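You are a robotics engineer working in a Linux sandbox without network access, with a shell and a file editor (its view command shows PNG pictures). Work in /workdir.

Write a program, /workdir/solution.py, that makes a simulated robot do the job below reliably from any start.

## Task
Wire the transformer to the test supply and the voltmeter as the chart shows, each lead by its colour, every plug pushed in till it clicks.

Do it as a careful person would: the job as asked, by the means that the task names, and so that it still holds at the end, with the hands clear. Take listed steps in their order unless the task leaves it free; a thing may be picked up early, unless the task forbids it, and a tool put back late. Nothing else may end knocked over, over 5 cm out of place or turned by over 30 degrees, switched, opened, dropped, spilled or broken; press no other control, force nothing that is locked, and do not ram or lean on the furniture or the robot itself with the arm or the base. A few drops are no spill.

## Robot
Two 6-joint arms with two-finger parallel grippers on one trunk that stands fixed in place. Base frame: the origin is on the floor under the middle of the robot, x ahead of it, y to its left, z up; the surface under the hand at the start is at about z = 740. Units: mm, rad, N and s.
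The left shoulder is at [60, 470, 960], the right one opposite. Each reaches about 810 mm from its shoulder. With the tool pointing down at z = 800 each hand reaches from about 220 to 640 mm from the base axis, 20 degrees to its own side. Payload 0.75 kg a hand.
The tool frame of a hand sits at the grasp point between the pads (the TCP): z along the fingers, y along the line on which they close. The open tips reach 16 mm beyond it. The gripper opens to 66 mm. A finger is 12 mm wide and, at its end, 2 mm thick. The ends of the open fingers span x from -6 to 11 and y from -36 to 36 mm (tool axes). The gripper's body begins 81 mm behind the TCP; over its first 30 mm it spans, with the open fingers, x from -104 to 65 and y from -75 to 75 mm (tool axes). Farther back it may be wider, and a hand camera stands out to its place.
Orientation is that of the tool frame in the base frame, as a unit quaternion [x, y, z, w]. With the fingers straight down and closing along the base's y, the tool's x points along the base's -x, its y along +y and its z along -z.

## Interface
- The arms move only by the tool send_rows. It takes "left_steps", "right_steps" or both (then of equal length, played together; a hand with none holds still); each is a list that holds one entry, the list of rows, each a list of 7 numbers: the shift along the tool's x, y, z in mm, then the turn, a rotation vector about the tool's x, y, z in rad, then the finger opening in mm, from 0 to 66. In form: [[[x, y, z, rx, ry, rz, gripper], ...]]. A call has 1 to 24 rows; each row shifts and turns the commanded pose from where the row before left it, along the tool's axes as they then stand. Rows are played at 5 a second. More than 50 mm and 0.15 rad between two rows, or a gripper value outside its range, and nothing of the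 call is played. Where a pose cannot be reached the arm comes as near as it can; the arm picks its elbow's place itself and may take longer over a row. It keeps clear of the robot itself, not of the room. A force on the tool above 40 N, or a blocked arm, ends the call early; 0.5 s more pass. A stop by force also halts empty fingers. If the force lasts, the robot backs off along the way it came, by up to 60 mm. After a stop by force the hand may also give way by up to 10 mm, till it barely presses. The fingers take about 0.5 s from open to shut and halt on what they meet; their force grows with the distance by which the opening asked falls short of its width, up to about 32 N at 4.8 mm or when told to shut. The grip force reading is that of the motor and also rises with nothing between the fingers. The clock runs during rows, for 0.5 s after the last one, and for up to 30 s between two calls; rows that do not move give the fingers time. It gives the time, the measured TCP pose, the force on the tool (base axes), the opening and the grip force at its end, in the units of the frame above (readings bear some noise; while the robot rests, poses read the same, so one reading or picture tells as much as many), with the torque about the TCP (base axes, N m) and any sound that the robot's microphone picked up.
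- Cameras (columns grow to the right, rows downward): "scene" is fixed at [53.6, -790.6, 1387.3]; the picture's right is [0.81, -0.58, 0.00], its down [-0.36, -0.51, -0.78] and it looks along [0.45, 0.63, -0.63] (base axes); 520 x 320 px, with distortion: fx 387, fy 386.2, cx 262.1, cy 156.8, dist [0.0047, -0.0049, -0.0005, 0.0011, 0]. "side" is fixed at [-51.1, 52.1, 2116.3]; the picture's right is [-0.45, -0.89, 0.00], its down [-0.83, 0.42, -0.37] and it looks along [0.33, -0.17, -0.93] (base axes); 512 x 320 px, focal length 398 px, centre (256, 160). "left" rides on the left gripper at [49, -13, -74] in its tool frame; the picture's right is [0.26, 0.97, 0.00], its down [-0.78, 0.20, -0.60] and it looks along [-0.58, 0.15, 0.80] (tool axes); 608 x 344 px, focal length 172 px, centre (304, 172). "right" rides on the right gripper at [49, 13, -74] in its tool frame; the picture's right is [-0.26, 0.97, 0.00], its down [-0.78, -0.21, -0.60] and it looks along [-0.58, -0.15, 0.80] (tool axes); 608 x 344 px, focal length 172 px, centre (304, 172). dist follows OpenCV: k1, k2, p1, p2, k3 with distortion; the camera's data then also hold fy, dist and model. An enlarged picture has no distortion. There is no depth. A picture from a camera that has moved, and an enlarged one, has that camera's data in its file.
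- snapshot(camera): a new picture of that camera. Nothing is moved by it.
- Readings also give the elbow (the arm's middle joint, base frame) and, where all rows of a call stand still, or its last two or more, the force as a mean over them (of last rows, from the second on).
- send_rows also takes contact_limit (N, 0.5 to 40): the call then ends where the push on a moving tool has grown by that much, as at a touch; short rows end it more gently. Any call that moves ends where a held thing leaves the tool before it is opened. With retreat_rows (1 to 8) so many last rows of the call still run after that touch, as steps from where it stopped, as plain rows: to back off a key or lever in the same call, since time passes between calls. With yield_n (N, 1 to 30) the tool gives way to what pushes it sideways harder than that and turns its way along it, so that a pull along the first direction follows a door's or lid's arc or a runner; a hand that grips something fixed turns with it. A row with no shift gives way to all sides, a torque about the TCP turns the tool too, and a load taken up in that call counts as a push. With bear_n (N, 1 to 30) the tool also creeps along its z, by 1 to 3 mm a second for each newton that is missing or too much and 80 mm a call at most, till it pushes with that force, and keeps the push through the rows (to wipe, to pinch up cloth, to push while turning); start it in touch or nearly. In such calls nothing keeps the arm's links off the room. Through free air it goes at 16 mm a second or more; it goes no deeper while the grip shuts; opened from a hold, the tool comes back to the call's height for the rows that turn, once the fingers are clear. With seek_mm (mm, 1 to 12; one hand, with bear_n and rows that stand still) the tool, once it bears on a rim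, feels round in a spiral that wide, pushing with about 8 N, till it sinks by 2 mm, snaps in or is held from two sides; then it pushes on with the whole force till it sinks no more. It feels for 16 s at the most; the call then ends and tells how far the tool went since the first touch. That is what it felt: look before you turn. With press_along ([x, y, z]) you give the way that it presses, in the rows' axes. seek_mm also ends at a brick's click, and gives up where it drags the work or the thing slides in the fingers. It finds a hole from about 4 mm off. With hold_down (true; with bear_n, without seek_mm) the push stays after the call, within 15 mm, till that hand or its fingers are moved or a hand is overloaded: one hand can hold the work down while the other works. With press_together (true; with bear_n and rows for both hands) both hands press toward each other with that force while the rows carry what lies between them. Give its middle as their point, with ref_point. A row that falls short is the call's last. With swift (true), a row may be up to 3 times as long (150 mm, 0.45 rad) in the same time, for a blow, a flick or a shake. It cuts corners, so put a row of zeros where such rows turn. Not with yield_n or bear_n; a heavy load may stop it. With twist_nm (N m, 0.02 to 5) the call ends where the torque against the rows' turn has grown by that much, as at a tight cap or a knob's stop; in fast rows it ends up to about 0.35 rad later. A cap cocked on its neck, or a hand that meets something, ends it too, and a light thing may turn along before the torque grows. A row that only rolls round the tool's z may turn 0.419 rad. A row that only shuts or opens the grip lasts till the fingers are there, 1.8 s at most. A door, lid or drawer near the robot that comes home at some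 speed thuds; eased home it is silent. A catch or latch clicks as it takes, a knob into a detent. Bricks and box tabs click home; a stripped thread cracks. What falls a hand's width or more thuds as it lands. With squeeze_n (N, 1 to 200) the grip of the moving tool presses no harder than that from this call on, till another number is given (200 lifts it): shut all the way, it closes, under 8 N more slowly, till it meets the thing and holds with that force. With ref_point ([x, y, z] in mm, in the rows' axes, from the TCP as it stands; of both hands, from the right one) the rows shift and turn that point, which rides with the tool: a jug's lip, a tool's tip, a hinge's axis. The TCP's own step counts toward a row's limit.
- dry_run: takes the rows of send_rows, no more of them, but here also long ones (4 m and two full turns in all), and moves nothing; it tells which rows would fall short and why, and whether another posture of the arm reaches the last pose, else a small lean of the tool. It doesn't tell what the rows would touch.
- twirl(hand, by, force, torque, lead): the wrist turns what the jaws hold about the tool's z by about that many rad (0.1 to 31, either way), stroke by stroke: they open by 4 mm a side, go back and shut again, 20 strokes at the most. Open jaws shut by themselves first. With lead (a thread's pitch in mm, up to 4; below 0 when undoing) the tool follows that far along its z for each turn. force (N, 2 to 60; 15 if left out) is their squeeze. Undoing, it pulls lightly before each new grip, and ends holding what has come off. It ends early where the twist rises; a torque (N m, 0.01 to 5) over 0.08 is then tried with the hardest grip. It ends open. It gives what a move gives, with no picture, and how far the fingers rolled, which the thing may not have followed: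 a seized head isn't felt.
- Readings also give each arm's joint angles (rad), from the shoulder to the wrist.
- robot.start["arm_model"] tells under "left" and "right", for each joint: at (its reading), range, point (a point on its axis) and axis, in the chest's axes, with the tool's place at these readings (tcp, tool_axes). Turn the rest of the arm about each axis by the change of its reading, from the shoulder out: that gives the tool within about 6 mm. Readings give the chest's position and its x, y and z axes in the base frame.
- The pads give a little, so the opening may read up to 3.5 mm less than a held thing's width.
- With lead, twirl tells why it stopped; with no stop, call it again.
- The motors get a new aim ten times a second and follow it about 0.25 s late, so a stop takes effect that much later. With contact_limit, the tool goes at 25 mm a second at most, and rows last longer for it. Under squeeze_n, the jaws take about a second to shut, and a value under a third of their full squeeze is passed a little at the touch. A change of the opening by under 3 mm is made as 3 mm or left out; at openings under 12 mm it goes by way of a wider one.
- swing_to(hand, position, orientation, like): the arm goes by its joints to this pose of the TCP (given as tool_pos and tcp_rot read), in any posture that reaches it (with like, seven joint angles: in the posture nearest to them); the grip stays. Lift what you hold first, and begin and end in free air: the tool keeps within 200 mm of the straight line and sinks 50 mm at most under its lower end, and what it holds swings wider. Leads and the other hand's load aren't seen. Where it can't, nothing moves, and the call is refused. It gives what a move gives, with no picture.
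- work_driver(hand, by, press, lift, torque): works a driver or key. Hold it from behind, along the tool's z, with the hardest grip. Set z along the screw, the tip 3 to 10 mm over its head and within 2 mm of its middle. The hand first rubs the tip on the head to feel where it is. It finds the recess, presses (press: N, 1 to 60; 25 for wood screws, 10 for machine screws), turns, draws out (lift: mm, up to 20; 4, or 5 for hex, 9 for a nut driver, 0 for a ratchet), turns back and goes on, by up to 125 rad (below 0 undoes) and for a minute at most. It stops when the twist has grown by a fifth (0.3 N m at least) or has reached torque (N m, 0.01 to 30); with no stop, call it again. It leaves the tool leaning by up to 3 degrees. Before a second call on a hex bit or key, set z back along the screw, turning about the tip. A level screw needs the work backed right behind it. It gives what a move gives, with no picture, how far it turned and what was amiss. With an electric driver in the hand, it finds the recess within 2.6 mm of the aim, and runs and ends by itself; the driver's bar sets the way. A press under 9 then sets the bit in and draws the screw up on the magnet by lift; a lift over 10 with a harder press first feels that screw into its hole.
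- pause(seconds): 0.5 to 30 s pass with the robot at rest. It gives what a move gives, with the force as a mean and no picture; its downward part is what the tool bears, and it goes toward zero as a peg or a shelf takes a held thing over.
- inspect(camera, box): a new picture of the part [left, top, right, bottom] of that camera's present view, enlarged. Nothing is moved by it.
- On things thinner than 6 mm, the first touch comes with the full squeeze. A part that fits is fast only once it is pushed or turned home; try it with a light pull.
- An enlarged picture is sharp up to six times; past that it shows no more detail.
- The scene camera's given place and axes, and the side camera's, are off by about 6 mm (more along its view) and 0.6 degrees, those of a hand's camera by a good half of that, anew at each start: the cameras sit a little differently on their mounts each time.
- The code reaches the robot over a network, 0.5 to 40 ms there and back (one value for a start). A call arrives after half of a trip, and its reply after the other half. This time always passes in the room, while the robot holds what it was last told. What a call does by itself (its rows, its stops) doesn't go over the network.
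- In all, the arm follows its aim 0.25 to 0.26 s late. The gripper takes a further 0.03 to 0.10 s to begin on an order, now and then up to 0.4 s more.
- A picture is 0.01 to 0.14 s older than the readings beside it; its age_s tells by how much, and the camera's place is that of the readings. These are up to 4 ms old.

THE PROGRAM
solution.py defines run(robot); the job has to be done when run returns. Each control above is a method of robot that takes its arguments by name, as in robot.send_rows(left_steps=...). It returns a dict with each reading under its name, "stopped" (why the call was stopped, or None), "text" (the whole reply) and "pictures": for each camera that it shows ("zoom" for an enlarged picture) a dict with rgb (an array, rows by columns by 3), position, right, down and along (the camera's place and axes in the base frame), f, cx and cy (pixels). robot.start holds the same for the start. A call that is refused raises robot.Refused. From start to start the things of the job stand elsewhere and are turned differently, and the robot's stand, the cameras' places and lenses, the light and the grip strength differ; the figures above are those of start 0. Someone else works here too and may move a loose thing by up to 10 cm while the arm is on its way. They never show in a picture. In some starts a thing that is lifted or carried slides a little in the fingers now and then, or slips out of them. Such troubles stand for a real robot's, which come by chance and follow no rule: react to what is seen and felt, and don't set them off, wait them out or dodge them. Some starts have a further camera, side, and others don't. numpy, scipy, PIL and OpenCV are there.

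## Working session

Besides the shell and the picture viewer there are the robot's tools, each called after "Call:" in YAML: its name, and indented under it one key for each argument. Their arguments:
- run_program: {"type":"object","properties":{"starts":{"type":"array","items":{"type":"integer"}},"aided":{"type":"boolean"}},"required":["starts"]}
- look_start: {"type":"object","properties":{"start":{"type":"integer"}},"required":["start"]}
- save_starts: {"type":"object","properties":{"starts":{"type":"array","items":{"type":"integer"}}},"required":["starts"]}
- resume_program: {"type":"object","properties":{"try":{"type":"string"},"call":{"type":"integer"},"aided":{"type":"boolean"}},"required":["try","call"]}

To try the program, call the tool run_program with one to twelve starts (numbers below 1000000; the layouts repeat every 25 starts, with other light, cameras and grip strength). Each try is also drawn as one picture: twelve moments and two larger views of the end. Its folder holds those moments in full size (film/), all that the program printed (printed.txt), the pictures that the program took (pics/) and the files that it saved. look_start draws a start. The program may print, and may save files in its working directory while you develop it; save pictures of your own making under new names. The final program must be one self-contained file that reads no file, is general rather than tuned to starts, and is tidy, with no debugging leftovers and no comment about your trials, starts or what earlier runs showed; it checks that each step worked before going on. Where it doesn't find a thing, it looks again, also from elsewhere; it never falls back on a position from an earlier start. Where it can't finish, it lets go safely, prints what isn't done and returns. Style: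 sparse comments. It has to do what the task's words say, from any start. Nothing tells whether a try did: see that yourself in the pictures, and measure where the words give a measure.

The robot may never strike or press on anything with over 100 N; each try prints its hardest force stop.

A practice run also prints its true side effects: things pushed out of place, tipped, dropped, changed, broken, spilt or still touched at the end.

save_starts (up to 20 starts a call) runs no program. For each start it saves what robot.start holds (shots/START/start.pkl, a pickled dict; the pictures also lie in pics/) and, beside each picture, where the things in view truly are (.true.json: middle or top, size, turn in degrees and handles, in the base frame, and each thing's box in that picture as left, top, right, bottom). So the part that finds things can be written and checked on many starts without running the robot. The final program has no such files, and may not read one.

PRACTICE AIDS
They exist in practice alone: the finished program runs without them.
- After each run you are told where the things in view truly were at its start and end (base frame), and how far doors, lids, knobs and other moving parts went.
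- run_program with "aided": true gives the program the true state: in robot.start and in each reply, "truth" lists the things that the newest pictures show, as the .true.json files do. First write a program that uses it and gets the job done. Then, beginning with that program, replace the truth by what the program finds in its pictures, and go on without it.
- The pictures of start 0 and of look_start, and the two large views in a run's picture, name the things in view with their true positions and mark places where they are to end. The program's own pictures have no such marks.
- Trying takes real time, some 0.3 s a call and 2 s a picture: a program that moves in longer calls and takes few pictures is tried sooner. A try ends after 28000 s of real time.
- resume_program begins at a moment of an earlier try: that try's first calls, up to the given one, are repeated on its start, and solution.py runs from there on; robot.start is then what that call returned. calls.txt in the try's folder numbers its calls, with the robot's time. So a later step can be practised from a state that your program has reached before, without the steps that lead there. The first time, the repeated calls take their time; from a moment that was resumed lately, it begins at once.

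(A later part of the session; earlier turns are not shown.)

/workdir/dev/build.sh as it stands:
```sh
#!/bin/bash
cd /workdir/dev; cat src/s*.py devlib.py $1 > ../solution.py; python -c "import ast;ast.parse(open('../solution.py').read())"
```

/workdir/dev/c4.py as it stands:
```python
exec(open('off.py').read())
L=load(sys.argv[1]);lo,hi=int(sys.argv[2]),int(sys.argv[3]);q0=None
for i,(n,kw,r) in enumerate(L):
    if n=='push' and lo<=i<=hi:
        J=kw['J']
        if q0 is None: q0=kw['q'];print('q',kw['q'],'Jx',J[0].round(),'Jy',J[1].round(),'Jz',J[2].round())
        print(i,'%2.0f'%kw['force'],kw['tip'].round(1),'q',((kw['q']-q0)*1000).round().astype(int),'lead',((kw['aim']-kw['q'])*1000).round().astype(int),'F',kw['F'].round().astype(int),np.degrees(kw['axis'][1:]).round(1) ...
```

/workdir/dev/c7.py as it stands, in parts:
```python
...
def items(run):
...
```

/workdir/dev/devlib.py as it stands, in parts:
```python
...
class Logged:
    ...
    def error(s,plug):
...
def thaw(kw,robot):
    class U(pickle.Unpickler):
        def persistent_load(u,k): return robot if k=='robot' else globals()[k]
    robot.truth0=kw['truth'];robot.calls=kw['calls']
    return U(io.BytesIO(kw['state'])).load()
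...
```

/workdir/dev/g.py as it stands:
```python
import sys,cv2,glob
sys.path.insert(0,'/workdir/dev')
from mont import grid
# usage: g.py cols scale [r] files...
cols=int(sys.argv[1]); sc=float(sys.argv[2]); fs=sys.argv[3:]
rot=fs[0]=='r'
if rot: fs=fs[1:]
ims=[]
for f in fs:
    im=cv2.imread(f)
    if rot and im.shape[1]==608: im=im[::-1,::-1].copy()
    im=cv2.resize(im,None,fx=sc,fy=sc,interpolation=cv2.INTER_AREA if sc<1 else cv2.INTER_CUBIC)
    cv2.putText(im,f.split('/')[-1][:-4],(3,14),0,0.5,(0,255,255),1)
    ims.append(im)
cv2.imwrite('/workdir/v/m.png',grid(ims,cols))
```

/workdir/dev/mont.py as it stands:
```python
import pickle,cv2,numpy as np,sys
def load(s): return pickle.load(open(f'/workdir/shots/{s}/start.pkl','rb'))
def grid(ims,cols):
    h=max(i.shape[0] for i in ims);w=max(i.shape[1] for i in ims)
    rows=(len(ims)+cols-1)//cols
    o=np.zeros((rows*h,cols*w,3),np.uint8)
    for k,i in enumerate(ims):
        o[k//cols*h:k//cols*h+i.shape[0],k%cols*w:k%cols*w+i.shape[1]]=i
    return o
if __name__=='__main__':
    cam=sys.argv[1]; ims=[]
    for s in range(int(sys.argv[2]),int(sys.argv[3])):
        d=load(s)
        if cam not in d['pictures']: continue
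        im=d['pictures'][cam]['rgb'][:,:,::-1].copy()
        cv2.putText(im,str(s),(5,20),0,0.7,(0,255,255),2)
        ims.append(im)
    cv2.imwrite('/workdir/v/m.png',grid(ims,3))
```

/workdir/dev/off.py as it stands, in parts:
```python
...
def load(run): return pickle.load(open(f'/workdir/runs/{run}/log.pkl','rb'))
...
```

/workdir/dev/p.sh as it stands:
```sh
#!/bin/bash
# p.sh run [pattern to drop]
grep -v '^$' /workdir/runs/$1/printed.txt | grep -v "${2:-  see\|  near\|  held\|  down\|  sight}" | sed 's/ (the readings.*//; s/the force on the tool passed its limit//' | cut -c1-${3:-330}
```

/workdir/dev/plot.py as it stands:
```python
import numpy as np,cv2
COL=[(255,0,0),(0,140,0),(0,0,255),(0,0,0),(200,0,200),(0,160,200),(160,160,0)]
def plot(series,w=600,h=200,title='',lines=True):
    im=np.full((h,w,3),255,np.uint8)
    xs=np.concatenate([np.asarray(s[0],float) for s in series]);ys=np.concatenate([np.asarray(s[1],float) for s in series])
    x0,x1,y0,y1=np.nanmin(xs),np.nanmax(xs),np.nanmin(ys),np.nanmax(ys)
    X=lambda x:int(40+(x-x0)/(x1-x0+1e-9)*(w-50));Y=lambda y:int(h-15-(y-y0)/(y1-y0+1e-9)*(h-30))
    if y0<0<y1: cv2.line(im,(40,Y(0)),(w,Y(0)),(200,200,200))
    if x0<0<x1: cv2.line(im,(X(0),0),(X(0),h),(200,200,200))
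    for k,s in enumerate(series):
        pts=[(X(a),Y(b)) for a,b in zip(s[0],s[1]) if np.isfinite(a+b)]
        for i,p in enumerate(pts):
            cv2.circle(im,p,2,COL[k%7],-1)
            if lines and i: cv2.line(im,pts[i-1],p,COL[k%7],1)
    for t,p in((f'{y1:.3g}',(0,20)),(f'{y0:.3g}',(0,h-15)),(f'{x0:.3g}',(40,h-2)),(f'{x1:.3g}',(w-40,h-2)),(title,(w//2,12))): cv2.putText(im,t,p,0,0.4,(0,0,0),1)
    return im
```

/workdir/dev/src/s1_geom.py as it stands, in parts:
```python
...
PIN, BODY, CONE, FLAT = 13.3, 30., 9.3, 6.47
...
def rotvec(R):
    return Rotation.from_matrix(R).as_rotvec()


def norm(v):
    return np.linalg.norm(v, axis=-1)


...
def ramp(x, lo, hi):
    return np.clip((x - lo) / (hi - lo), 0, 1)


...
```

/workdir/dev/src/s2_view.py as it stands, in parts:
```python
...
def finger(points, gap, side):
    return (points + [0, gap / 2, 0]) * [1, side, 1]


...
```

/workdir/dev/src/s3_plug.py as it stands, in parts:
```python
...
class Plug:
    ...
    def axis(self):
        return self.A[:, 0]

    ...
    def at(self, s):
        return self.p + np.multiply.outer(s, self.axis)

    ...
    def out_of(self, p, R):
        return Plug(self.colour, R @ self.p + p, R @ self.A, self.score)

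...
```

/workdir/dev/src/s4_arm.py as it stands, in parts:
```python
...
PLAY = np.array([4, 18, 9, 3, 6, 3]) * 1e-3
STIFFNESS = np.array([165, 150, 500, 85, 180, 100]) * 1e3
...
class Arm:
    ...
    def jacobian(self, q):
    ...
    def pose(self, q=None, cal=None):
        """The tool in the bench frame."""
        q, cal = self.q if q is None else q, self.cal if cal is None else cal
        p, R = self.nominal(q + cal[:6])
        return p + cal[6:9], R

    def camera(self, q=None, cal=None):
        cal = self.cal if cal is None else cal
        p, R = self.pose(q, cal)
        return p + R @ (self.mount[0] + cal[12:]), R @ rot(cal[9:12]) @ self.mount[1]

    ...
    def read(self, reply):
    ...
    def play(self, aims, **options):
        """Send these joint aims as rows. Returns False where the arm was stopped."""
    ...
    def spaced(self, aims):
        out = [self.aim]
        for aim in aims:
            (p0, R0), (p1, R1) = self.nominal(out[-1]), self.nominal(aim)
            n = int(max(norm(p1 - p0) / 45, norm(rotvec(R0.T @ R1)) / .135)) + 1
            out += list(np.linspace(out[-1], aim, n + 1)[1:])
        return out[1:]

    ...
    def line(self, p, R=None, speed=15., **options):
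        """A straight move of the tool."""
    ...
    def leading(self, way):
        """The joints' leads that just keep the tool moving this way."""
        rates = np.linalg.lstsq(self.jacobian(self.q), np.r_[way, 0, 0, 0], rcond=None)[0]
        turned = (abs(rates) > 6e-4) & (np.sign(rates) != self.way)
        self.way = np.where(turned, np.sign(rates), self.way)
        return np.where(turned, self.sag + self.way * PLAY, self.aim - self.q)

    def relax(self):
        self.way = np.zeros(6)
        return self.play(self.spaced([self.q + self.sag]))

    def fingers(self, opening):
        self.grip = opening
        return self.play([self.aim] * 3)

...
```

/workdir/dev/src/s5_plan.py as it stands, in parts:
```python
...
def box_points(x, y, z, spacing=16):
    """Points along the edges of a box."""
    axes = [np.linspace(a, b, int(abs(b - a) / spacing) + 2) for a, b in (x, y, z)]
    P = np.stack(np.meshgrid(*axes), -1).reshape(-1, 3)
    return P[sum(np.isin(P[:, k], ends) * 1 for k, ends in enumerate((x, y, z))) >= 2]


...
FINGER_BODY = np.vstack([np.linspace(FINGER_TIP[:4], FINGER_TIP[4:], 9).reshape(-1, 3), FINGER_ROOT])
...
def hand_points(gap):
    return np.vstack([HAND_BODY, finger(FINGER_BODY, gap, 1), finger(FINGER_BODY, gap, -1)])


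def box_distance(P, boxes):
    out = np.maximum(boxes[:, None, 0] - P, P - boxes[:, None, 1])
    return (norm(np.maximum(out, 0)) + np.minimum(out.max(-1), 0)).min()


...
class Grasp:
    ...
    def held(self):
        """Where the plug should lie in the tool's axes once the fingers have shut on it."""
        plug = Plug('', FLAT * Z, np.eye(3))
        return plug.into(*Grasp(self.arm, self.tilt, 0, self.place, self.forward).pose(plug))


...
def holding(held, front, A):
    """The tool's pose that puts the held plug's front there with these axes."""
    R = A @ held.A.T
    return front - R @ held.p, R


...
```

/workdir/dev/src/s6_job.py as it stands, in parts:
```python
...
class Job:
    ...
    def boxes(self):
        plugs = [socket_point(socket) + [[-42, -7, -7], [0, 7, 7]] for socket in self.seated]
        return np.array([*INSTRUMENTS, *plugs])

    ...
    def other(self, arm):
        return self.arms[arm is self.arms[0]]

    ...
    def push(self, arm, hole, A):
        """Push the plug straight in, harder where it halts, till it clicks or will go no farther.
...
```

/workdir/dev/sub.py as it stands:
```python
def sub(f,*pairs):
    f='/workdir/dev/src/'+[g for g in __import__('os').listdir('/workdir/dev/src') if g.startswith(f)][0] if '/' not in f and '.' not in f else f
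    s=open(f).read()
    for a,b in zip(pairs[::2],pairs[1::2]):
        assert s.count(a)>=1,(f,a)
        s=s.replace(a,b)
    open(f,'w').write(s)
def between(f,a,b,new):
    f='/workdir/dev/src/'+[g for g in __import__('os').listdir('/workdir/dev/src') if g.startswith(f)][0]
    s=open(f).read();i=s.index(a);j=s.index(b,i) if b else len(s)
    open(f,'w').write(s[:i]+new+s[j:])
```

Call:
resume_program:
  try: "013_start3"
  call: 436
  aided: true

```text
start 3: the program ran to its end; ended at 417 s after 24 calls; force stops 0; side effects: tw black lead b is still touched; picture: runs/016_start3/film.png
truly, at the start (base frame, mm): brown lead middle [275.0, 200.0, 743.0]; brown plug middle [382.0, 232.0, 746.0], turned -92.0 degrees; brown plug middle [380.0, 160.0, 746.0], turned -92.0 degrees; blue lead middle [285.0, 336.0, 743.0]; blue plug middle [397.0, 344.0, 746.0], turned -105.0 degrees; blue plug middle [379.0, 274.0, 746.0], turned -105.0 degrees; green lead middle [332.0, 55.0, 743.0]; green plug middle [443.0, 72.0, 746.0], turned -100.0 degrees; green plug middle [431.0, 2.0, 746.0], turned -100.0 degrees; black lead middle [362.0, -200.0, 743.0]; black plug middle [472.0, -178.0, 746.0], turned -97.0 degrees; black plug middle [462.0, -249.0, 746.0], turned -97.0 degrees; red lead middle [315.0, -75.0, 743.0]; red plug middle [423.0, -48.0, 746.0], turned -95.0 degrees; red plug middle [418.0, -120.0, 746.0], turned -95.0 degrees; rewound transformer middle [587.0, 50.0, 792.0], turned -90.0 degrees
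truly, at the end (base frame, mm): brown lead middle [422.0, 187.0, 761.0]; brown plug middle [507.0, 303.0, 788.0], turned -89.0 degrees; brown plug middle [506.0, 70.0, 788.0], turned -91.0 degrees; blue lead middle [419.0, 188.0, 781.0]; blue plug middle [507.0, 106.0, 788.0], turned -91.0 degrees; blue plug middle [507.0, 265.0, 788.0], turned -89.0 degrees; green lead middle [416.0, 189.0, 767.0]; green plug middle [507.0, 142.0, 788.0], turned -91.0 degrees; green plug middle [507.0, 227.0, 788.0], turned -89.0 degrees; black lead middle [422.0, -56.0, 774.0]; black plug middle [507.0, -135.0, 788.0], turned -91.0 degrees; black plug middle [503.0, 24.0, 788.0], turned -89.0 degrees; red lead middle [315.0, -75.0, 743.0]; red plug middle [423.0, -48.0, 746.0], turned -95.0 degrees; red plug middle [418.0, -120.0, 746.0], turned -95.0 degrees; rewound transformer middle [587.0, 50.0, 792.0], turned -90.0 degrees
```

```bash
cd /workdir/dev; python c4.py 016_start3 0 100
```

```text
q [ 0.92  0.88  1.22 -0.46  0.45 -1.81] Jx [-490. -106. -194.  -76.  -30.    0.] Jy [ 461. -140. -256.   11. -197.  -30.] Jz [   0. -669. -401.  -60. -112.  -13.]
3  0 [-0.6  1.3 -0.1] q [0 0 0 0 0 0] lead [ -4  -6 -15  -1  -7   2] F [-12 -16   5] [-0.1 -0.3] E[-2.1 -0.1  0.1] y-0 p-0/0
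5  0 [0.8 0.8 0. ] q [ -1   1   1 -16  -4   2] lead [ -5 -21  -5  11   0  -9] F [ 6 10  1] [0.3 0.3] E[-1.7  0.1  0.9] y0 p0/0
7  0 [1.1 1.1 0.2] q [-3  2 -2 -1 -3 -1] lead [ -7  -2 -23   9   4 -15] F [-15 -19   6] [-0.1 -0.1] E[-2.4  0.7  0.2] y-0 p-0/0
9  2 [1.9 0.7 0.5] q [ -3   3  -5  -4   3 -13] lead [-12 -35   0   1   5  -1] F [ 2  6 -4] [0.4 0.2] E[-1.6  0.   0.4] y0 p0/0
11  4 [3.4 1.6 0.4] q [ -5   9 -19  10   8 -11] lead [-16 -10 -11  -4  -9  -2] F [-20 -22   6] [-0.3 -0.3] E[-2.1  1.2  0.5] y1 p-0/0
13  4 [3.9 1.6 0.3] q [ -4  12 -29  14  25 -39] lead [-19  -9  -3 -10  -3   9] F [-18 -17   8] [0.5 0. ] E[-1.6  0.8  0.3] y1 p0/0
15  6 [3.6 1.2 0.2] q [ -3  12 -27   4  25 -30] lead [-21 -18  -6  -6  17   5] F [-9 -3  3] [0.5 0.2] E[-1.9  0.5  0.2] y0 p0/0
17  8 [3.6 0.9 0.3] q [ -3  12 -30   9  33 -42] lead [-30 -30  -4 -14   9  22] F [-8  1 -2] [0.7 0.1] E[-1.9  0.1  0.2] y-0 p0/0
19 11 [3.9 0.7 0.5] q [ -3  12 -30   2  32 -26] lead [-35 -15  -4 -13   7   9] F [-10   0   3] [0.2 0.1] E[-1.6  0.1  0.4] y-1 p0/0
21 13 [4.7 0.7 0.6] q [ -3  13 -31  -3  29 -19] lead [-44 -17  -5  -4   6   3] F [-1 15  2] [0.1 0.2] E[-1.8  0.2  0.5] y-1 p0/0
23 15 [5.1 0.7 0.7] q [ -5  12 -29   4  26 -36] lead [-49 -17  -7  -7   3  10] F [-9  8  0] [0.6 0.3] E[-2.4  0.9  0.5] y-0 p0/0
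25 17 [6.3 0.5 1.1] q [ -8  12 -29   5  20 -33] lead [-54 -14  -8  -8   5  14] F [-12   6   3] [0.4 0.3] E[-2.2  0.8  1. ] y-1 p0/0
27 17 [7.3 0.3 1. ] q [-11  12 -28  17  13 -30] lead [-56 -13  -9 -10   0   2] F [-15   3   3] [-0.1 -0. ] E[-2.2  0.9  1. ] y-1 p-0/0
29 18 [7.7 0.4 0.9] q [-13  13 -29  25  12 -43] lead [-59 -13  -8 -16  -4  11] F [-16   5   5] [ 0.1 -0.1] E[-1.8  0.8  0.9] y-1 p-0/0
31 20 [8.3 0.6 1. ] q [-13  13 -27  16   4 -35] lead [-64 -14 -12 -17   7  10] F [-11  12   4] [0.2 0.2] E[-2.2  1.   0.9] y-1 p0/0
33 22 [8.4 0.7 0.9] q [-13  13 -26  16   1 -27] lead [-72 -16 -13  -7   0  -4] F [-15   9   4] [-0.1  0.1] E[-2.1  0.3  0.9] y-1 p0/0
35 24 [8.5 0.8 1. ] q [-14  13 -26  16   0 -30] lead [-79 -18 -14 -10   0  -2] F [-17  10   3] [0.  0.2] E[-2.   0.3  0.9] y-1 p0/0
37 27 [8.6 0.9 0.9] q [-14  14 -27  19   1 -39] lead [-86 -20 -14 -13  -1   5] F [-22   2   1] [0.3 0.2] E[-1.9  1.2  0.8] y-1 p0/0
39 29 [8.7 1.  1. ] q [-14  14 -27  19  -1 -30] lead [-94 -21 -15 -14   1   2] F [-19  11   4] [-0.   0.1] E[-1.8  0.5  0.9] y-1 p0/0
41 32 [8.7 0.9 1. ] q [-14  14 -27  20   1 -42] lead [-102  -23  -16  -16    6    6] F [-31  -3   0] [0.4 0.3] E[-1.8  1.2  0.9] y-1 p0/0
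43 34 [8.6 1.  1.1] q [-15  14 -28  26   2 -47] lead [-109  -24  -16  -23   -4   18] F [-26   8   2] [0.4 0.2] E[-1.9  1.3  1. ] y-1 p0/0
45 37 [8.8 1.  1.4] q [-14  14 -29  20   2 -34] lead [-117  -26  -16  -26   -3    7] F [-28   8   1] [0.  0.1] E[-1.7  1.5  1.3] y-1 p0/1
47 39 [8.8 1.3 1.5] q [-14  14 -29  22   2 -44] lead [-125  -26  -17  -24    0   10] F [-29  12  -1] [0.4 0.3] E[-1.7  1.6  1.3] y-1 p0/1
```

```bash
cd /workdir/runs/016_start3; ls film pics; python - <<'E'
import cv2,glob
for f in sorted(glob.glob('film/*')): print(f,cv2.imread(f).shape)
E
```

```text
film:
00_398s.png
01_398s.png
02_398s.png
03_398s.png
04_398s.png
05_398s.png
06_417s.png
07_417s.png
08_417s.png
09_417s.png
10_417s.png
11_417s.png
film/00_398s.png (400, 640, 3)
film/01_398s.png (400, 640, 3)
film/02_398s.png (400, 640, 3)
film/03_398s.png (400, 640, 3)
film/04_398s.png (400, 640, 3)
film/05_398s.png (400, 640, 3)
film/06_417s.png (400, 640, 3)
film/07_417s.png (400, 640, 3)
film/08_417s.png (400, 640, 3)
film/09_417s.png (400, 640, 3)
film/10_417s.png (400, 640, 3)
film/11_417s.png (400, 640, 3)ls: cannot access 'pics': No such file or directory
```

View /workdir/runs/016_start3/film.png

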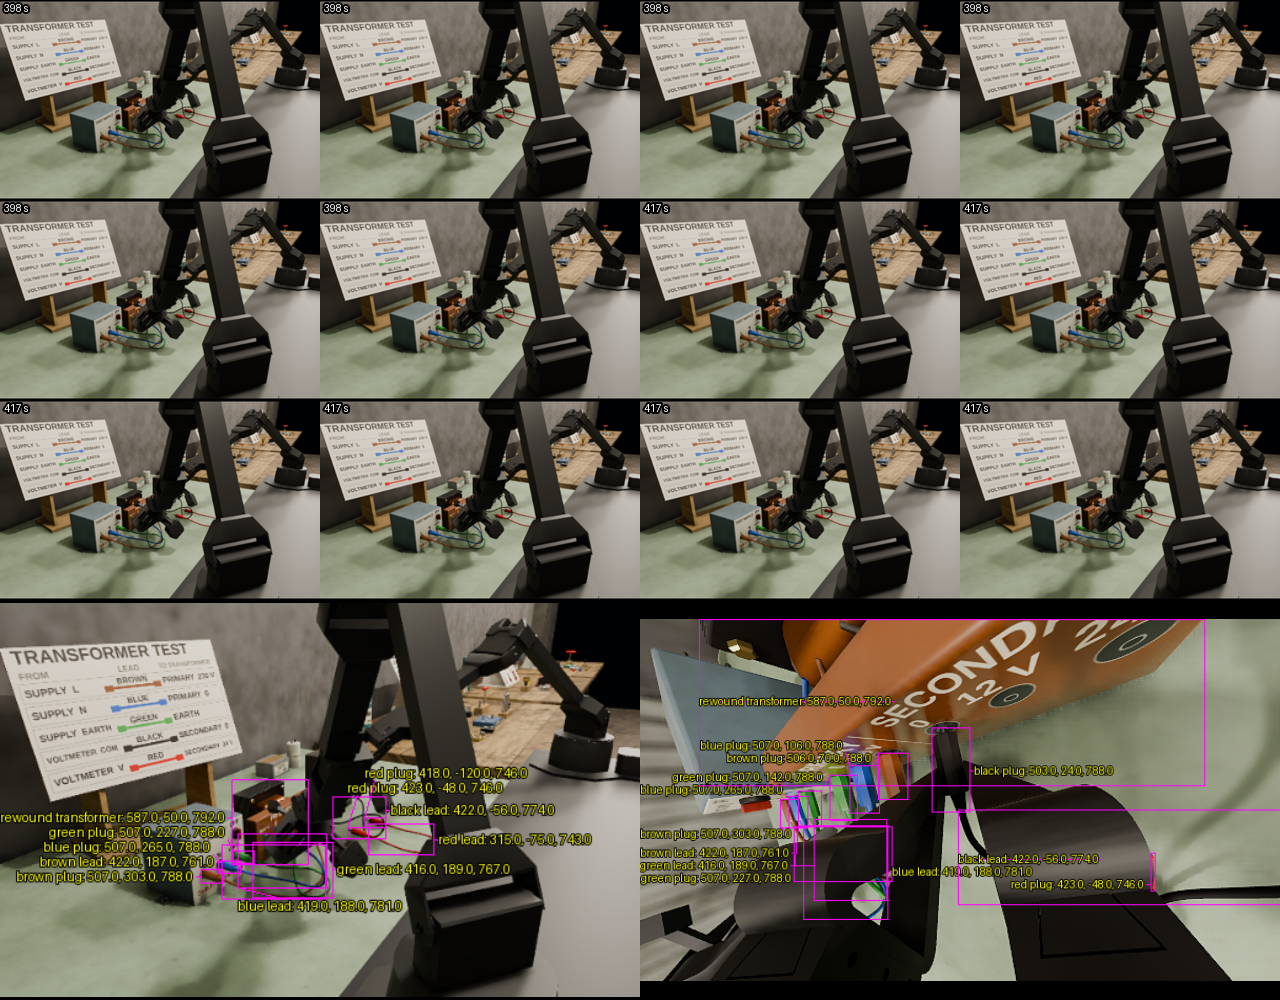

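```bash
cd /workdir/dev; cat > c10.py <<'E'
exec(open('off.py').read());exec(open('devlib.py').read())
class R: pass
r=R();j,(a,hole,A)=thaw(pickle.load(open('ck.pkl','rb')),r)
L=load('016_start3');q=[kw['q'] for n,kw,_ in L if n=='push'][-1]
p,Rm=a.pose(q);print('tcp',p,'z',Rm[:,2],'y',Rm[:,1],'cam',a.camera(q)[0],'held',j.held.p,j.held.axis)
for name,P in dict(body=box_points((-35, 35), (-75, 75), (-111, -81)),back=box_points((-110, -40), (-26, 26), (-152, -81)),cam=box_points((35, 68), (-30, 30), (-111, -66)),up=box_points((-42, 42), (-45, 45), (-240, -111), 30),fing=np.vstack([finger(FINGER_BODY,12,s) for s in(1,-1)])).items():
    W=p+P@Rm.T;print(name,[round(box_distance(W,b[None]),1) for b in j.boxes()],W.min(0),W.max(0))
o=j.other(a);po,Ro=o.pose();print('other',po,Ro[:,2],o.camera()[0])
Pa=p+hand_points(12)@Rm.T;Po=po+hand_points(66)@Ro.T
d=norm(Pa[:,None]-Po);i,k=np.unravel_index(d.argmin(),d.shape);print(d.min(),hand_points(12)[i],hand_points(66)[k])
E
python c10.py; python g.py 2 1 ../runs/016_start3/film/11_417s.png ../runs/013_start3/pics/$(ls ../runs/013_start3/pics | grep png | tail -1); ls ../runs/013_start3/pics | tail -4
```

```text
tcp [-34.27 -25.77  56.8 ] z [ 0.5   0.37 -0.78] y [ 0.   -0.91 -0.42] cam [-28.55 -75.53 127.49] held [21.52 -0.3  22.26] [ 0.86 -0.    0.5 ]
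body [np.float64(163.4), np.float64(167.5), np.float64(44.8), np.float64(48.5), np.float64(194.6), np.float64(96.0), np.float64(251.2), np.float64(123.5), np.float64(184.6), np.float64(217.0), np.float64(107.3), np.float64(65.3)] [-120.77 -141.93   72.22] [-44.57  19.69 191.35]
back [np.float64(208.8), np.float64(207.0), np.float64(109.5), np.float64(135.2), np.float64(259.5), np.float64(97.5), np.float64(285.5), np.float64(142.8), np.float64(215.6), np.float64(250.2), np.float64(116.8), np.float64(129.3)] [-206.01  -96.86   58.66] [-109.54   -8.88  168.24]
cam [np.float64(189.2), np.float64(195.0), np.float64(21.6), np.float64(54.2), np.float64(158.7), np.float64(94.3), np.float64(290.9), np.float64(144.0), np.float64(219.1), np.float64(254.7), np.float64(116.2), np.float64(106.7)] [ -60.13 -108.14  111.66] [ -8.7  -30.28 187.38]
up [np.float64(205.9), np.float64(210.2), np.float64(65.1), np.float64(63.7), np.float64(203.8), np.float64(124.2), np.float64(292.7), np.float64(161.3), np.float64(226.0), np.float64(258.6), np.float64(139.7), np.float64(105.9)] [-191.72 -163.75  105.18] [-53.77 -17.05 282.61]
fing [np.float64(168.0), np.float64(172.9), np.float64(18.8), np.float64(77.6), np.float64(168.8), np.float64(27.1), np.float64(259.3), np.float64(98.9), np.float64(183.6), np.float64(221.4), np.float64(63.0), np.float64(104.0)] [-84.37 -85.16  40.15] [-18.83  -6.57 135.13]
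other [-67.23 108.5   74.28] [ 0.65 -0.51 -0.57] [-79.19 164.06 147.79]
61.59702825052225 [-35. -75. -81.] [-20.  59. -38.]
500_zoom.json
500_zoom.png
514_zoom.json
514_zoom.png
```

```bash
cd /workdir/dev; cat > exp8.py <<'E'
def main(r):
    j,(a,hole,A)=thaw(pickle.load(open('/workdir/dev/ck.pkl','rb')),r)
    def show(tag):
        now=j.held.out_of(*a.pose());print(tag,(now.at(PIN)-hole).round(1),np.degrees(now.axis[1:]).round(1),'lead',((a.aim-a.q)*1000).round().astype(int),a.force.round(),r.error(now),a.clicked,a.gap)
    a.clicked=False
    for k in range(14):
        d=j.held.out_of(*a.pose()).at(PIN)[0]
        a.line(*holding(j.held,hole+(d+2-PIN)*X,A),8);show('line')
        if a.clicked or norm(a.force)>35: break
    q0=a.q.copy();a.relax();show('relax');p=a.pose()[0]
    J=a.jacobian(a.q);J[:3]+=np.cross(J[3:].T,j.held.out_of(*a.pose()).at(0)-p).T
    for F in (12,20,28):
        for fy,fz in((0,0),(6,0),(0,5),(-6,0),(0,-5)):
            if a.clicked: return
            a.play(a.spaced([q0+a.sag+np.array([F,fy,fz])@J[:3]/STIFFNESS]));show('F %d %d %d'%(F,fy,fz))
    a.relax();a.fingers(16);show('open')
    for k in range(4):
        d=j.held.out_of(*a.pose()).at(PIN)[0]
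        a.line(*holding(j.held,hole+(d+2-PIN)*X,A),8);show('line')
E
./build.sh exp8.py
```

```text
(no output)
```

Call:
resume_program:
  try: "013_start3"
  call: 436
  aided: true

```text
start 3: the program ran to its end; ended at 425 s after 36 calls; force stops 0; side effects: none; picture: runs/017_start3/film.png
truly, at the start (base frame, mm): brown lead middle [275.0, 200.0, 743.0]; brown plug middle [382.0, 232.0, 746.0], turned -92.0 degrees; brown plug middle [380.0, 160.0, 746.0], turned -92.0 degrees; blue lead middle [285.0, 336.0, 743.0]; blue plug middle [397.0, 344.0, 746.0], turned -105.0 degrees; blue plug middle [379.0, 274.0, 746.0], turned -105.0 degrees; green lead middle [332.0, 55.0, 743.0]; green plug middle [443.0, 72.0, 746.0], turned -100.0 degrees; green plug middle [431.0, 2.0, 746.0], turned -100.0 degrees; black lead middle [362.0, -200.0, 743.0]; black plug middle [472.0, -178.0, 746.0], turned -97.0 degrees; black plug middle [462.0, -249.0, 746.0], turned -97.0 degrees; red lead middle [315.0, -75.0, 743.0]; red plug middle [423.0, -48.0, 746.0], turned -95.0 degrees; red plug middle [418.0, -120.0, 746.0], turned -95.0 degrees; rewound transformer middle [587.0, 50.0, 792.0], turned -90.0 degrees
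truly, at the end (base frame, mm): brown lead middle [422.0, 187.0, 761.0]; brown plug middle [507.0, 303.0, 788.0], turned -89.0 degrees; brown plug middle [506.0, 70.0, 788.0], turned -91.0 degrees; blue lead middle [419.0, 188.0, 781.0]; blue plug middle [507.0, 106.0, 788.0], turned -91.0 degrees; blue plug middle [507.0, 265.0, 788.0], turned -89.0 degrees; green lead middle [416.0, 189.0, 767.0]; green plug middle [507.0, 142.0, 788.0], turned -91.0 degrees; green plug middle [507.0, 227.0, 788.0], turned -89.0 degrees; black lead middle [423.0, -56.0, 774.0]; black plug middle [507.0, -135.0, 788.0], turned -91.0 degrees; black plug middle [504.0, 23.0, 788.0], turned -89.0 degrees; red lead middle [315.0, -75.0, 743.0]; red plug middle [423.0, -48.0, 746.0], turned -95.0 degrees; red plug middle [418.0, -120.0, 746.0], turned -95.0 degrees; rewound transformer middle [587.0, 50.0, 792.0], turned -90.0 degrees
```

```bash
cd /workdir/dev; ./p.sh 017_start3
```

```text
line [-0.7  0.  -0.4] [ 0.2 -0.3] lead [ -3  -3 -20  -6   1   6] [-12. -16.   5.] E[-2.2  0.4  0.8] y0 p-0/0 False 11.8
line [1.3 1.2 0.4] [0.2 0.3] lead [ -5  -3 -19   3  -2   1] [ -8. -10.   5.] E[-2.2  0.6  0.3] y0 p0/0 False 11.8
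line [1.6 1.2 0.3] [0.  0.1] lead [ -9  -2 -21  13   7 -14] [-13. -16.   5.] E[-1.9  0.7  0.3] y0 p0/0 False 11.8
line [2.  1.  0.3] [-0.  0.] lead [-12   0 -26  18  11 -23] [-17. -20.   7.] E[-1.5  0.5  0.3] y-0 p0/0 False 11.8
line [ 2.9  1.7 -0.2] [-0.  -0.4] lead [-15  -5 -13   3  -4 -12] [-19. -21.   8.] E[-1.6  0.3 -0.1] y1 p-0/-1 False 11.8
line [ 3.6  2.  -0.8] [-0.1 -0.2] lead [-18 -42   7  -8  -9   1] [ 4. 14. -2.] E[-1.9  0.6  0.3] y1 p-0/-2 False 11.8
line [ 3.6  2.  -0.8] [ 0.2 -0.1] lead [-22 -45  10 -10 -11  -3] [ 4. 17. -3.] E[-1.9  0.4  0.3] y0 p-0/-2 False 11.8
line [ 3.6  2.  -0.8] [0.8 0.1] lead [-25 -45   8 -18  -8  16] [ 5. 18. -3.] E[-1.9  1.1  0.2] y1 p0/-2 False 11.8
line [ 3.8  1.1 -0.9] [0.8 0.6] lead [-30 -46   4   3   8   0] [ 8. 22. -6.] E[-1.7  0.2 -0.1] y-0 p1/-2 False 11.8
line [ 3.8  1.1 -0.8] [0.5 0. ] lead [-32 -45 -21   2  11   3] [-7.  4. -7.] E[-1.7  0.4  0.2] y-1 p0/-2 False 11.8
line [4.8 0.9 0. ] [0.2 0.1] lead [-34 -44 -23  -2  14   3] [-4.  5. -9.] E[-1.7  0.3  0. ] y-1 p0/-1 False 11.8
line [7.1 0.8 0.7] [-0.3 -0.3] lead [-35  -5 -12  -6   2   1] [-22. -16.   7.] E[-1.4  0.4  0.8] y-0 p-0/1 False 11.8
line [7.9 1.1 0.2] [0. 0.] lead [-37  -4  -2  -4   1  -5] [-7.  8.  7.] E[-1.6  0.6  0.2] y0 p0/-1 False 11.8
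line [ 8.   1.3 -0.1] [ 0.4 -0.2] lead [-38  -2 -16 -19   4  12] [-25. -16.   8.] E[-1.5  0.6 -0. ] y-1 p-0/-1 False 11.8
relax [ 7.9  1.2 -0.2] [ 0.2 -0.3] lead [ -1 -20  -6   3  -1  -7] [-3. -6.  3.] E[-1.6  0.5 -0. ] y0 p-0/-1 False 11.8
F 12 0 0 [ 7.9  1.3 -0.2] [ 0.2 -0.2] lead [-37 -29 -10  -7  -4  -8] [-10.  -0.   0.] E[-1.6  0.7 -0. ] y0 p-0/-1 False 11.8
F 12 6 0 [ 8.   1.4 -0.3] [ 0.2 -0.1] lead [-20 -35 -15  -1  -6 -14] [-4.  2. -4.] E[-1.5  0.8 -0.2] y0 p-0/-1 False 11.8
F 12 0 5 [ 7.9  1.5 -0.3] [ 0.3 -0.1] lead [-37 -52 -15  -5  -5 -11] [-4.  8. -9.] E[-1.6  0.9 -0.2] y0 p-0/-1 False 11.8
F 12 -6 0 [ 8.1  1.3 -0.2] [0.6 0.1] lead [-53 -23 -11  -3   8  -4] [-4. 18.  1.] E[-1.4  0.5  0.8] y-0 p0/-1 False 11.8
F 12 0 -5 [ 8.2  1.4 -0.2] [1.  0.1] lead [-35  -6 -10  -3   4   9] [-15.  -7.   5.] E[-1.3  0.4  0.8] y0 p0/-2 False 11.8
F 20 0 0 [ 8.2  1.6 -0.2] [0.8 0.1] lead [-59 -35 -16 -13   0   4] [-16.   0.  -3.] E[-1.3  0.7  0.8] y-0 p0/-1 False 11.8
F 20 6 0 [ 8.3  1.6 -0.2] [ 0.7 -0.1] lead [-42 -40 -19 -15  -6   1] [-14.   1.  -3.] E[-1.2  0.8 -0.1] y-0 p-0/-1 False 11.8
F 20 0 5 [8.7 1.4 0.1] [0.6 0.1] lead [-59 -57 -20 -13  -2  -3] [-12.   9.  -8.] E[-1.8  0.6  0.1] y-0 p0/-1 False 11.8
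F 20 -6 0 [8.8 1.3 0.5] [0.6 0.2] lead [-76 -29 -12  -8   5  -5] [-19.   5.  -0.] E[-1.7  0.5  0.4] y-0 p0/0 False 11.8
F 20 0 -5 [9.  1.1 0.4] [0.8 0.1] lead [-58 -12 -10 -11   0   6] [-24.  -8.   6.] E[-1.5  0.2  0.4] y-0 p0/0 False 11.8
F 28 0 0 [9.  1.4 0.3] [0.8 0. ] lead [-82 -40 -18 -25  -1   7] [-16.  13.  -5.] E[-1.4  0.6  0.3] y-0 p0/0 False 11.8
F 28 6 0 [9.7 1.4 0.5] [0.7 0.1] lead [-64 -47 -20 -22  -6   3] [-22.   1.  -4.] E[-1.8  0.6  0.4] y-0 p0/0 False 11.8
F 28 0 5 [9.7 1.4 0.5] [0.6 0.1] lead [-81 -64 -19 -25  -5   2] [-15.  14.  -9.] E[-1.8  0.6  0.5] y-0 p0/0 False 11.8
F 28 -6 0 [10.   1.3  1.3] [0.7 0.3] lead [-98 -35 -15 -17   7   0] [-16.  20.  -2.] E[-1.5  1.4  1.2] y-0 p0/1 False 11.8
F 28 0 -5 [10.1  1.1  1.2] [0.8 0.3] lead [-81 -18 -13 -13   2   3] [-28.  -6.   4.] E[-1.4  1.3  1. ] y-0 p0/1 False 11.8
open [9.5 1.7 2.4] [0.5 0.2] lead [ -3 -20  -1   2  -9  -6] [ -9. -15.   3.] E[-2.   1.   2.3] y-0 p0/1 False 16.0
line [11.6  2.5 -2.1] [0. 0.] lead [ -6 -11  -7   3  -1   0] [-13. -16.   6.] E[ 0.1  2.  -2.1] y0 p0/1 False 16.0
line [12.7  0.6 -4. ] [ 0.2 -0.4] lead [ -6 -51   1 -10   1  10] [ 2.  4. -8.] E[ 1.2  1.  -3.8] y-1 p-0/0 False 16.3
line [13.5 -0.1 -2.1] [-0.1 -0.3] lead [ -8 -54   7  -9 -15   7] [ 8. 13. -7.] E[ 2.   0.4 -2. ] y-1 p-0/0 False 16.0
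line [17.  -0.7  3.4] [-0.   0.4] lead [ -4 -46  -3  -4  -2   2] [15. 21. -8.] E[ 5.5 -0.2  3.3] y-1 p0/0 False 16.0
```

```bash
cd /workdir/dev; python - <<'E'
from sub import *
between('s6',"        trim, joints, force, last = arm.leading(X)","            played = arm.play(","""        trim, joints, force, last = np.zeros(6), np.ones(6), 0., None
        weight = np.array([1, 1, 1, 10, 100, 150])
        arm.clicked = False
        for k in range(70):
            p, R = arm.pose()
            now = self.held.out_of(p, R)
            tip = now.at(PIN) - hole
            inside = tip[0] > 2.5
            halt = 0 if last is None else ramp(tip[0] - last, 1.2, .2)
            force, last = force + 1.5 * halt, tip[0]
            if arm.clicked or force > (36 if inside else 14) or tip[0] > PIN + 5 or norm(arm.force) > 38:
                break
            if joints[2] and (tip[0] > 7.5 or norm(arm.force) > 30):
                joints[2], elbow = 0, arm.q[2]
            guide = now.at(-20 if inside else PIN)
            J = arm.jacobian(arm.q)
            J[:3] += np.cross(J[3:].T, guide - p).T
            M = J * weight[:, None] * joints
            solve = np.linalg.solve(M.T @ M + 30 * np.eye(6), M.T * weight)
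            heed = np.array([0, not inside, 1, joints[2], 1, 1])
            error = np.r_[hole - guide, rotvec(A @ now.A.T)]
            trim = (trim + .25 * error) * heed
            step = solve @ (error * heed + [1.2, 0, 0, 0, 0, 0])
            load = force * X + inside * halt * 6 * np.sin(k * np.pi / 2) * Y
            aim = (arm.q + arm.sag + step + PLAY * np.clip(step / 8e-4, -1, 1) + np.clip(solve @ trim, -.012, .012)
                   + load @ J[:3] / STIFFNESS)
            if not joints[2]:
                aim[2] += elbow - arm.q[2]
""")
E
cat > exp8.py <<'E'
def main(r):
    j,(a,hole,A)=thaw(pickle.load(open('/workdir/dev/ck.pkl','rb')),r)
    j.push(a,hole,A)
E
./build.sh exp8.py
```

```text
(no output)
```

Call:
resume_program:
  try: "013_start3"
  call: 436
  aided: true

```text
start 3: the program ran to its end; ended at 418 s after 26 calls; force stops 0; side effects: tw black lead b is still touched; picture: runs/018_start3/film.png
truly, at the start (base frame, mm): brown lead middle [275.0, 200.0, 743.0]; brown plug middle [382.0, 232.0, 746.0], turned -92.0 degrees; brown plug middle [380.0, 160.0, 746.0], turned -92.0 degrees; blue lead middle [285.0, 336.0, 743.0]; blue plug middle [397.0, 344.0, 746.0], turned -105.0 degrees; blue plug middle [379.0, 274.0, 746.0], turned -105.0 degrees; green lead middle [332.0, 55.0, 743.0]; green plug middle [443.0, 72.0, 746.0], turned -100.0 degrees; green plug middle [431.0, 2.0, 746.0], turned -100.0 degrees; black lead middle [362.0, -200.0, 743.0]; black plug middle [472.0, -178.0, 746.0], turned -97.0 degrees; black plug middle [462.0, -249.0, 746.0], turned -97.0 degrees; red lead middle [315.0, -75.0, 743.0]; red plug middle [423.0, -48.0, 746.0], turned -95.0 degrees; red plug middle [418.0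, -120.0, 746.0], turned -95.0 degrees; rewound transformer middle [587.0, 50.0, 792.0], turned -90.0 degrees
truly, at the end (base frame, mm): brown lead middle [422.0, 187.0, 761.0]; brown plug middle [507.0, 303.0, 788.0], turned -89.0 degrees; brown plug middle [506.0, 70.0, 788.0], turned -91.0 degrees; blue lead middle [419.0, 188.0, 781.0]; blue plug middle [507.0, 106.0, 788.0], turned -91.0 degrees; blue plug middle [507.0, 265.0, 788.0], turned -89.0 degrees; green lead middle [416.0, 189.0, 767.0]; green plug middle [507.0, 142.0, 788.0], turned -91.0 degrees; green plug middle [507.0, 227.0, 788.0], turned -89.0 degrees; black lead middle [423.0, -55.0, 773.0]; black plug middle [507.0, -135.0, 788.0], turned -91.0 degrees; black plug middle [505.0, 24.0, 788.0], turned -91.0 degrees; red lead middle [315.0, -75.0, 743.0]; red plug middle [423.0, -48.0, 746.0], turned -95.0 degrees; red plug middle [418.0, -120.0, 746.0], turned -95.0 degrees; rewound transformer middle [587.0, 50.0, 792.0], turned -90.0 degrees
```

```bash
cd /workdir/dev; python c4.py 018_start3 0 200; ./p.sh 018_start3 zz 60
```

```text
q [ 0.92  0.88  1.24 -0.48  0.44 -1.79] Jx [-490. -106. -194.  -76.  -30.    0.] Jy [ 461. -140. -256.   11. -197.  -30.] Jz [   0. -669. -401.  -60. -112.  -13.]
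3  0 [-0.4  0.6  1. ] q [0 0 0 0 0 0] lead [ -4  -2 -21   7   2  -5] F [-6 -8  6] [-0.2  0.1] E[-1.9  0.2  1. ] y-0 p0/0
5  0 [ 0.2  0.1 -0.1] q [-2  2 -1  7 -1 -9] lead [ -5  -1 -24   8   9 -11] F [-11 -12   5] [-0.1  0. ] E[-2.3  0.7  0.9] y-0 p0/0
7  1 [1.3 0.9 0.6] q [ -2   6 -11   5   6 -14] lead [ -9  -4 -18  13   3 -12] F [-12 -16   4] [0.  0.2] E[-2.2  0.4  0.5] y0 p0/0
9  1 [2.  1.1 0.2] q [ -3   9 -18  15  12 -12] lead [-10  -5 -16   8  -1 -21] F [-17 -20   7] [-0.5 -0.2] E[-1.5  0.8  0.3] y1 p-0/0
11  2 [2.2 1.1 0.3] q [ -4   9 -18  22  10 -26] lead [-13 -29  -2   2  -5 -13] F [ 4 10 -1] [-0.1 -0.1] E[-2.3  0.7  0.3] y-0 p-0/0
13  3 [3.1 1.1 0.3] q [ -4  12 -25  20  20 -40] lead [-17 -13  -5  -3  -4  -1] F [-17 -18   6] [0.4 0.2] E[-1.4  0.4  0.3] y0 p0/0
15  4 [ 3.9  2.4 -0.8] q [ -5  19 -36  31  20 -33] lead [-17  -8 -16  -2  -8  -7] F [-21 -20  10] [-0.3 -0.3] E[-1.6  1.   0.3] y1 p-0/-2
17  4 [ 5.3  2.3 -0.3] q [ -8  20 -42  44  23 -50] lead [-22 -28  -7 -19 -12   2] F [-16 -12   0] [-0.2 -0.4] E[-2.2  0.9 -0.2] y1 p-0/-1
19  4 [ 6.8  1.8 -0.1] q [ -8  22 -42  24  22 -38] lead [-18  -5  -7   5 -11 -10] F [-14 -13   9] [-0.1  0.2] E[-1.7  0.3  0.8] y1 p0/-1
21  4 [ 6.8  2.  -0.5] q [-10  22 -42  42  18 -57] lead [-19 -23  -8  -1 -11  -4] F [-7  1  3] [ 0.2 -0. ] E[-1.7  0.4  0.5] y0 p-0/-2
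23  6 [ 7.   2.2 -0.6] q [-12  22 -40  46  11 -50] lead [-22 -23 -10 -10  -6  -4] F [-3  9  2] [-0.2 -0.3] E[-1.5  0.8  0.5] y1 p-0/-2
25  7 [ 7.6  1.9 -0.6] q [-12  22 -39  40  10 -58] lead [-42 -14  -9  -9  -5  -2] F [-17  -6   6] [0.3 0.1] E[-1.9  1.3  0.3] y0 p0/-2
27  8 [ 7.9  2.2 -1.1] q [-14  22 -37  47   1 -51] lead [-29 -40 -14  -7  -4  -4] F [-5  8 -2] [-0.1 -0.2] E[-1.6  0.7  0. ] y1 p-0/-2
29 10 [ 7.8  2.5 -0.7] q [-13  21 -35  41  -3 -40] lead [-20 -51 -20  -1 -13 -20] F [-1  9 -4] [-0.3 -0.1] E[-1.7  1.1  0.3] y1 p-0/-2
31 11 [ 7.9  2.5 -0.6] q [-14  21 -35  44  -3 -39] lead [-39 -39 -17  -5 -12 -21] F [-9  5 -1] [-0.5 -0.3] E[-1.6  1.2  0.5] y2 p-0/-2
33 13 [ 8.7  2.6 -1. ] q [-16  22 -32  47 -13 -54] lead [-57 -25 -18 -11   3  -9] F [-16   5   4] [0.1 0.1] E[-1.8  1.  -0. ] y1 p0/-3
35 13 [ 9.   2.6 -1.3] q [-17  22 -30  44 -18 -51] lead [-45 -51 -23   0  -6 -15] F [-12   4  -6] [0.2 0.2] E[-1.5  1.  -0.4] y0 p0/-3
37 14 [ 8.8  2.7 -1.3] q [-19  21 -30  60 -20 -58] lead [-35 -57 -27 -12 -13  -8] F [-7  6 -8] [ 0.  -0.2] E[-1.7  1.2 -0.2] y1 p-0/-3
39 16 [ 8.9  2.7 -1.2] q [-18  22 -31  56 -19 -49] lead [-53 -54 -23 -18 -11 -10] F [-15   4  -9] [-0.3 -0.3] E[-1.6  1.3 -0.1] y1 p-0/-2
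41 17 [ 9.1  2.8 -1. ] q [-19  21 -30  61 -20 -67] lead [-72 -49 -22 -27  -2   1] F [-20   3  -6] [ 0.3 -0.1] E[-1.4  1.2  0. ] y1 p-0/-3
43 19 [ 9.3  2.5 -1. ] q [-19  21 -30  58 -19 -62] lead [-61 -54 -25 -25  -9   4] F [-22  -6  -8] [ 0.2 -0.1] E[-1.2  1.  -0. ] y0 p-0/-2
45 20 [ 9.4  2.6 -0.7] q [-18  22 -33  56 -16 -53] lead [-51 -64 -25 -23 -18  -4] F [-24 -11 -10] [-0.2 -0.2] E[-1.1  1.2  0.4] y1 p-0/-2
47 22 [ 9.5  2.2 -0.3] q [-19  20 -31  56 -16 -55] lead [-69 -42 -25 -23  -9  -9] F [-26  -7  -5] [-0.1 -0.2] E[-1.   0.8 -0.2] y1 p-0/-1
49 23 [10.5  2.1  0.4] q [-19  21 -33  46 -15 -53] lead [-90 -23 -21 -16  -6 -11] F [-30  -5   4] [0.1 0.2] E[-1.   1.6  0.3] y0 p0/-1
51 24 [10.9  2.   0.4] q [-19  21 -34  45 -15 -53] lead [-77 -23 -23  -8 -13 -17] F [-35 -18   4] [0.  0.3] E[-0.6  1.5  0.2] y0 p0/-1
  push False [-34.6 -17.5   4.5] 52 0:-0.4,0.6,1.0,11 0:0.2,
```

```bash
cd /workdir/dev; cat > c11.py <<'E'
exec(open('off.py').read());exec(open('devlib.py').read())
class R: pass
r=R();j,(a,hole,A)=thaw(pickle.load(open('ck.pkl','rb')),r)
T=[];Ld=[];Q=[]
for run in('015_start3','016_start3','018_start3'):
    L=load(run)
    for i,(n,kw,_) in enumerate(L):
        if n=='push':
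            rep=L[i-1][2];w=np.r_[rep['right_force'],np.array(rep['right_moment'])*1000]
            tau=-a.jacobian(kw['q']).T@w/1000;T.append(tau);Ld.append((kw['aim']-kw['q'])*1000);Q.append(kw['q']*1000)
            if run=='018_start3': print(i,tau.round(1),Ld[-1].round(),(Q[-1]-Q[-2]).round())
T=np.array(T);Ld=np.array(Ld)
for k in range(6):
    c=np.polyfit(Ld[:,k],T[:,k],1);print(k,c*[1000,1],np.std(T[:,k]-np.polyval(c,Ld[:,k])).round(2),np.corrcoef(Ld[:,k],T[:,k])[0,1].round(2))
E
python c11.py
```

```text
3 [ 0.5  1.5 -1.4 -0.1 -1.4 -0. ] [ -4.  -2. -21.   7.   2.  -5.] [ 14. -19.  40. -42. -14.  65.]
5 [-0.3  0.4 -3.4 -0.2 -2.2  0.1] [ -5.  -1. -24.   8.   9. -11.] [-2.  2. -1.  7. -1. -9.]
7 [ 1.  -0.4 -4.4 -0.2 -2.5  0. ] [ -9.  -4. -18.  13.   3. -12.] [ 0.  4. -9. -2.  8. -5.]
9 [ 0.1  0.6 -5.1 -0.3 -2.9 -0. ] [-10.  -5. -16.   8.  -1. -21.] [-1.  3. -8. 10.  5.  1.]
11 [-2.6  0.9  2.7 -0.1  1.6  0. ] [-13. -29.  -2.   2.  -5. -13.] [ -1.  -1.   1.   7.  -2. -14.]
13 [-0.9 -0.1 -5.1 -0.4 -2.7  0.1] [-17. -13.  -5.  -3.  -4.  -1.] [ -0.   3.  -8.  -2.  10. -14.]
15 [-1.5  1.1 -5.5 -0.7 -3.5 -0.1] [-17.  -8. -16.  -2.  -8.  -7.] [ -1.   7. -11.  11.   1.   8.]
17 [-2.8 -3.2 -6.  -0.9 -2.7 -0.1] [-22. -28.  -7. -19. -12.   2.] [ -3.   1.  -6.  13.   3. -17.]
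19 [-1.2  2.1 -2.9 -0.4 -2.2 -0.1] [-18.  -5.  -7.   5. -11. -10.] [  0.   2.  -0. -20.  -1.  12.]
21 [-3.7  0.9 -0.3 -0.4 -0.2  0. ] [-19. -23.  -8.  -1. -11.  -4.] [ -3.  -0.   1.  18.  -4. -19.]
23 [-4.8  1.9  2.1 -0.6  1.2 -0.2] [-22. -23. -10. -10.  -6.  -4.] [-1. -0.  2.  5. -7.  7.]
25 [-5.8  0.7 -3.  -1.  -1.4 -0. ] [-42. -14.  -9.  -9.  -5.  -2.] [-1.  0.  1. -6. -1. -7.]
27 [-5.8 -0.9 -0.  -0.6  0.6  0. ] [-29. -40. -14.  -7.  -4.  -4.] [-2.  0.  2.  7. -9.  7.]
29 [-4.1 -2.4 -0.3 -0.8  0.4 -0.3] [-20. -51. -20.  -1. -13. -20.] [ 1. -1.  2. -6. -4. 11.]
31 [-6.3 -1.8 -1.7 -1.1 -0.3 -0.2] [-39. -39. -17.  -5. -12. -21.] [-0. -0. -0.  3. -0.  1.]
33 [-10.    1.4  -0.5  -1.    0.6   0.1] [-57. -25. -18. -11.   3.  -9.] [ -3.   1.   3.   3. -10. -15.]
35 [-7.6 -4.1 -3.1 -1.   0.1  0.1] [-45. -51. -23.  -0.  -6. -15.] [-1.  1.  2. -3. -5.  3.]
37 [-5.7 -5.5 -3.4 -1.  -0.7 -0.1] [-35. -57. -27. -12. -13.  -8.] [-2. -1.  1. 16. -3. -7.]
39 [-9.4 -6.8 -5.1 -1.5 -0.5  0. ] [-53. -54. -23. -18. -11. -10.] [ 1.  0. -1. -4.  2.  9.]
41 [-11.4  -5.7  -5.3  -1.8  -0.6  -0. ] [-72. -49. -22. -27.  -2.   1.] [ -1.  -1.   1.   5.  -1. -18.]
43 [-8.6 -8.  -8.4 -1.7 -2.2 -0.1] [-61. -54. -25. -25.  -9.   4.] [-0.  0. -0. -3.  0.  5.]
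45 [ -7.2 -10.3 -10.8  -1.6  -3.5   0. ] [-51. -64. -25. -23. -18.  -4.] [ 1.  1. -3. -1.  3.  9.]
47 [-9.9 -6.5 -8.3 -1.9 -2.4 -0.1] [-69. -42. -25. -23.  -9.  -9.] [-1. -2.  2. -0. -0. -2.]
49 [-12.7  -1.7  -6.   -2.   -2.   -0.1] [-90. -23. -21. -16.  -6. -11.] [  0.   1.  -2. -11.   2.   2.]
51 [-9.5 -3.  -9.2 -1.9 -3.7 -0.1] [-77. -23. -23.  -8. -13. -17.] [-0.  0. -0. -1. -1.  1.]
0 [157.83   0.57] 0.97 0.98
1 [141.97   2.69] 1.81 0.76
2 [243.48   0.77] 2.52 0.55
3 [55.25 -0.54] 0.38 0.84
4 [43.39 -0.67] 1.6 0.22
5 [9.06 0.05] 0.11 0.65
```

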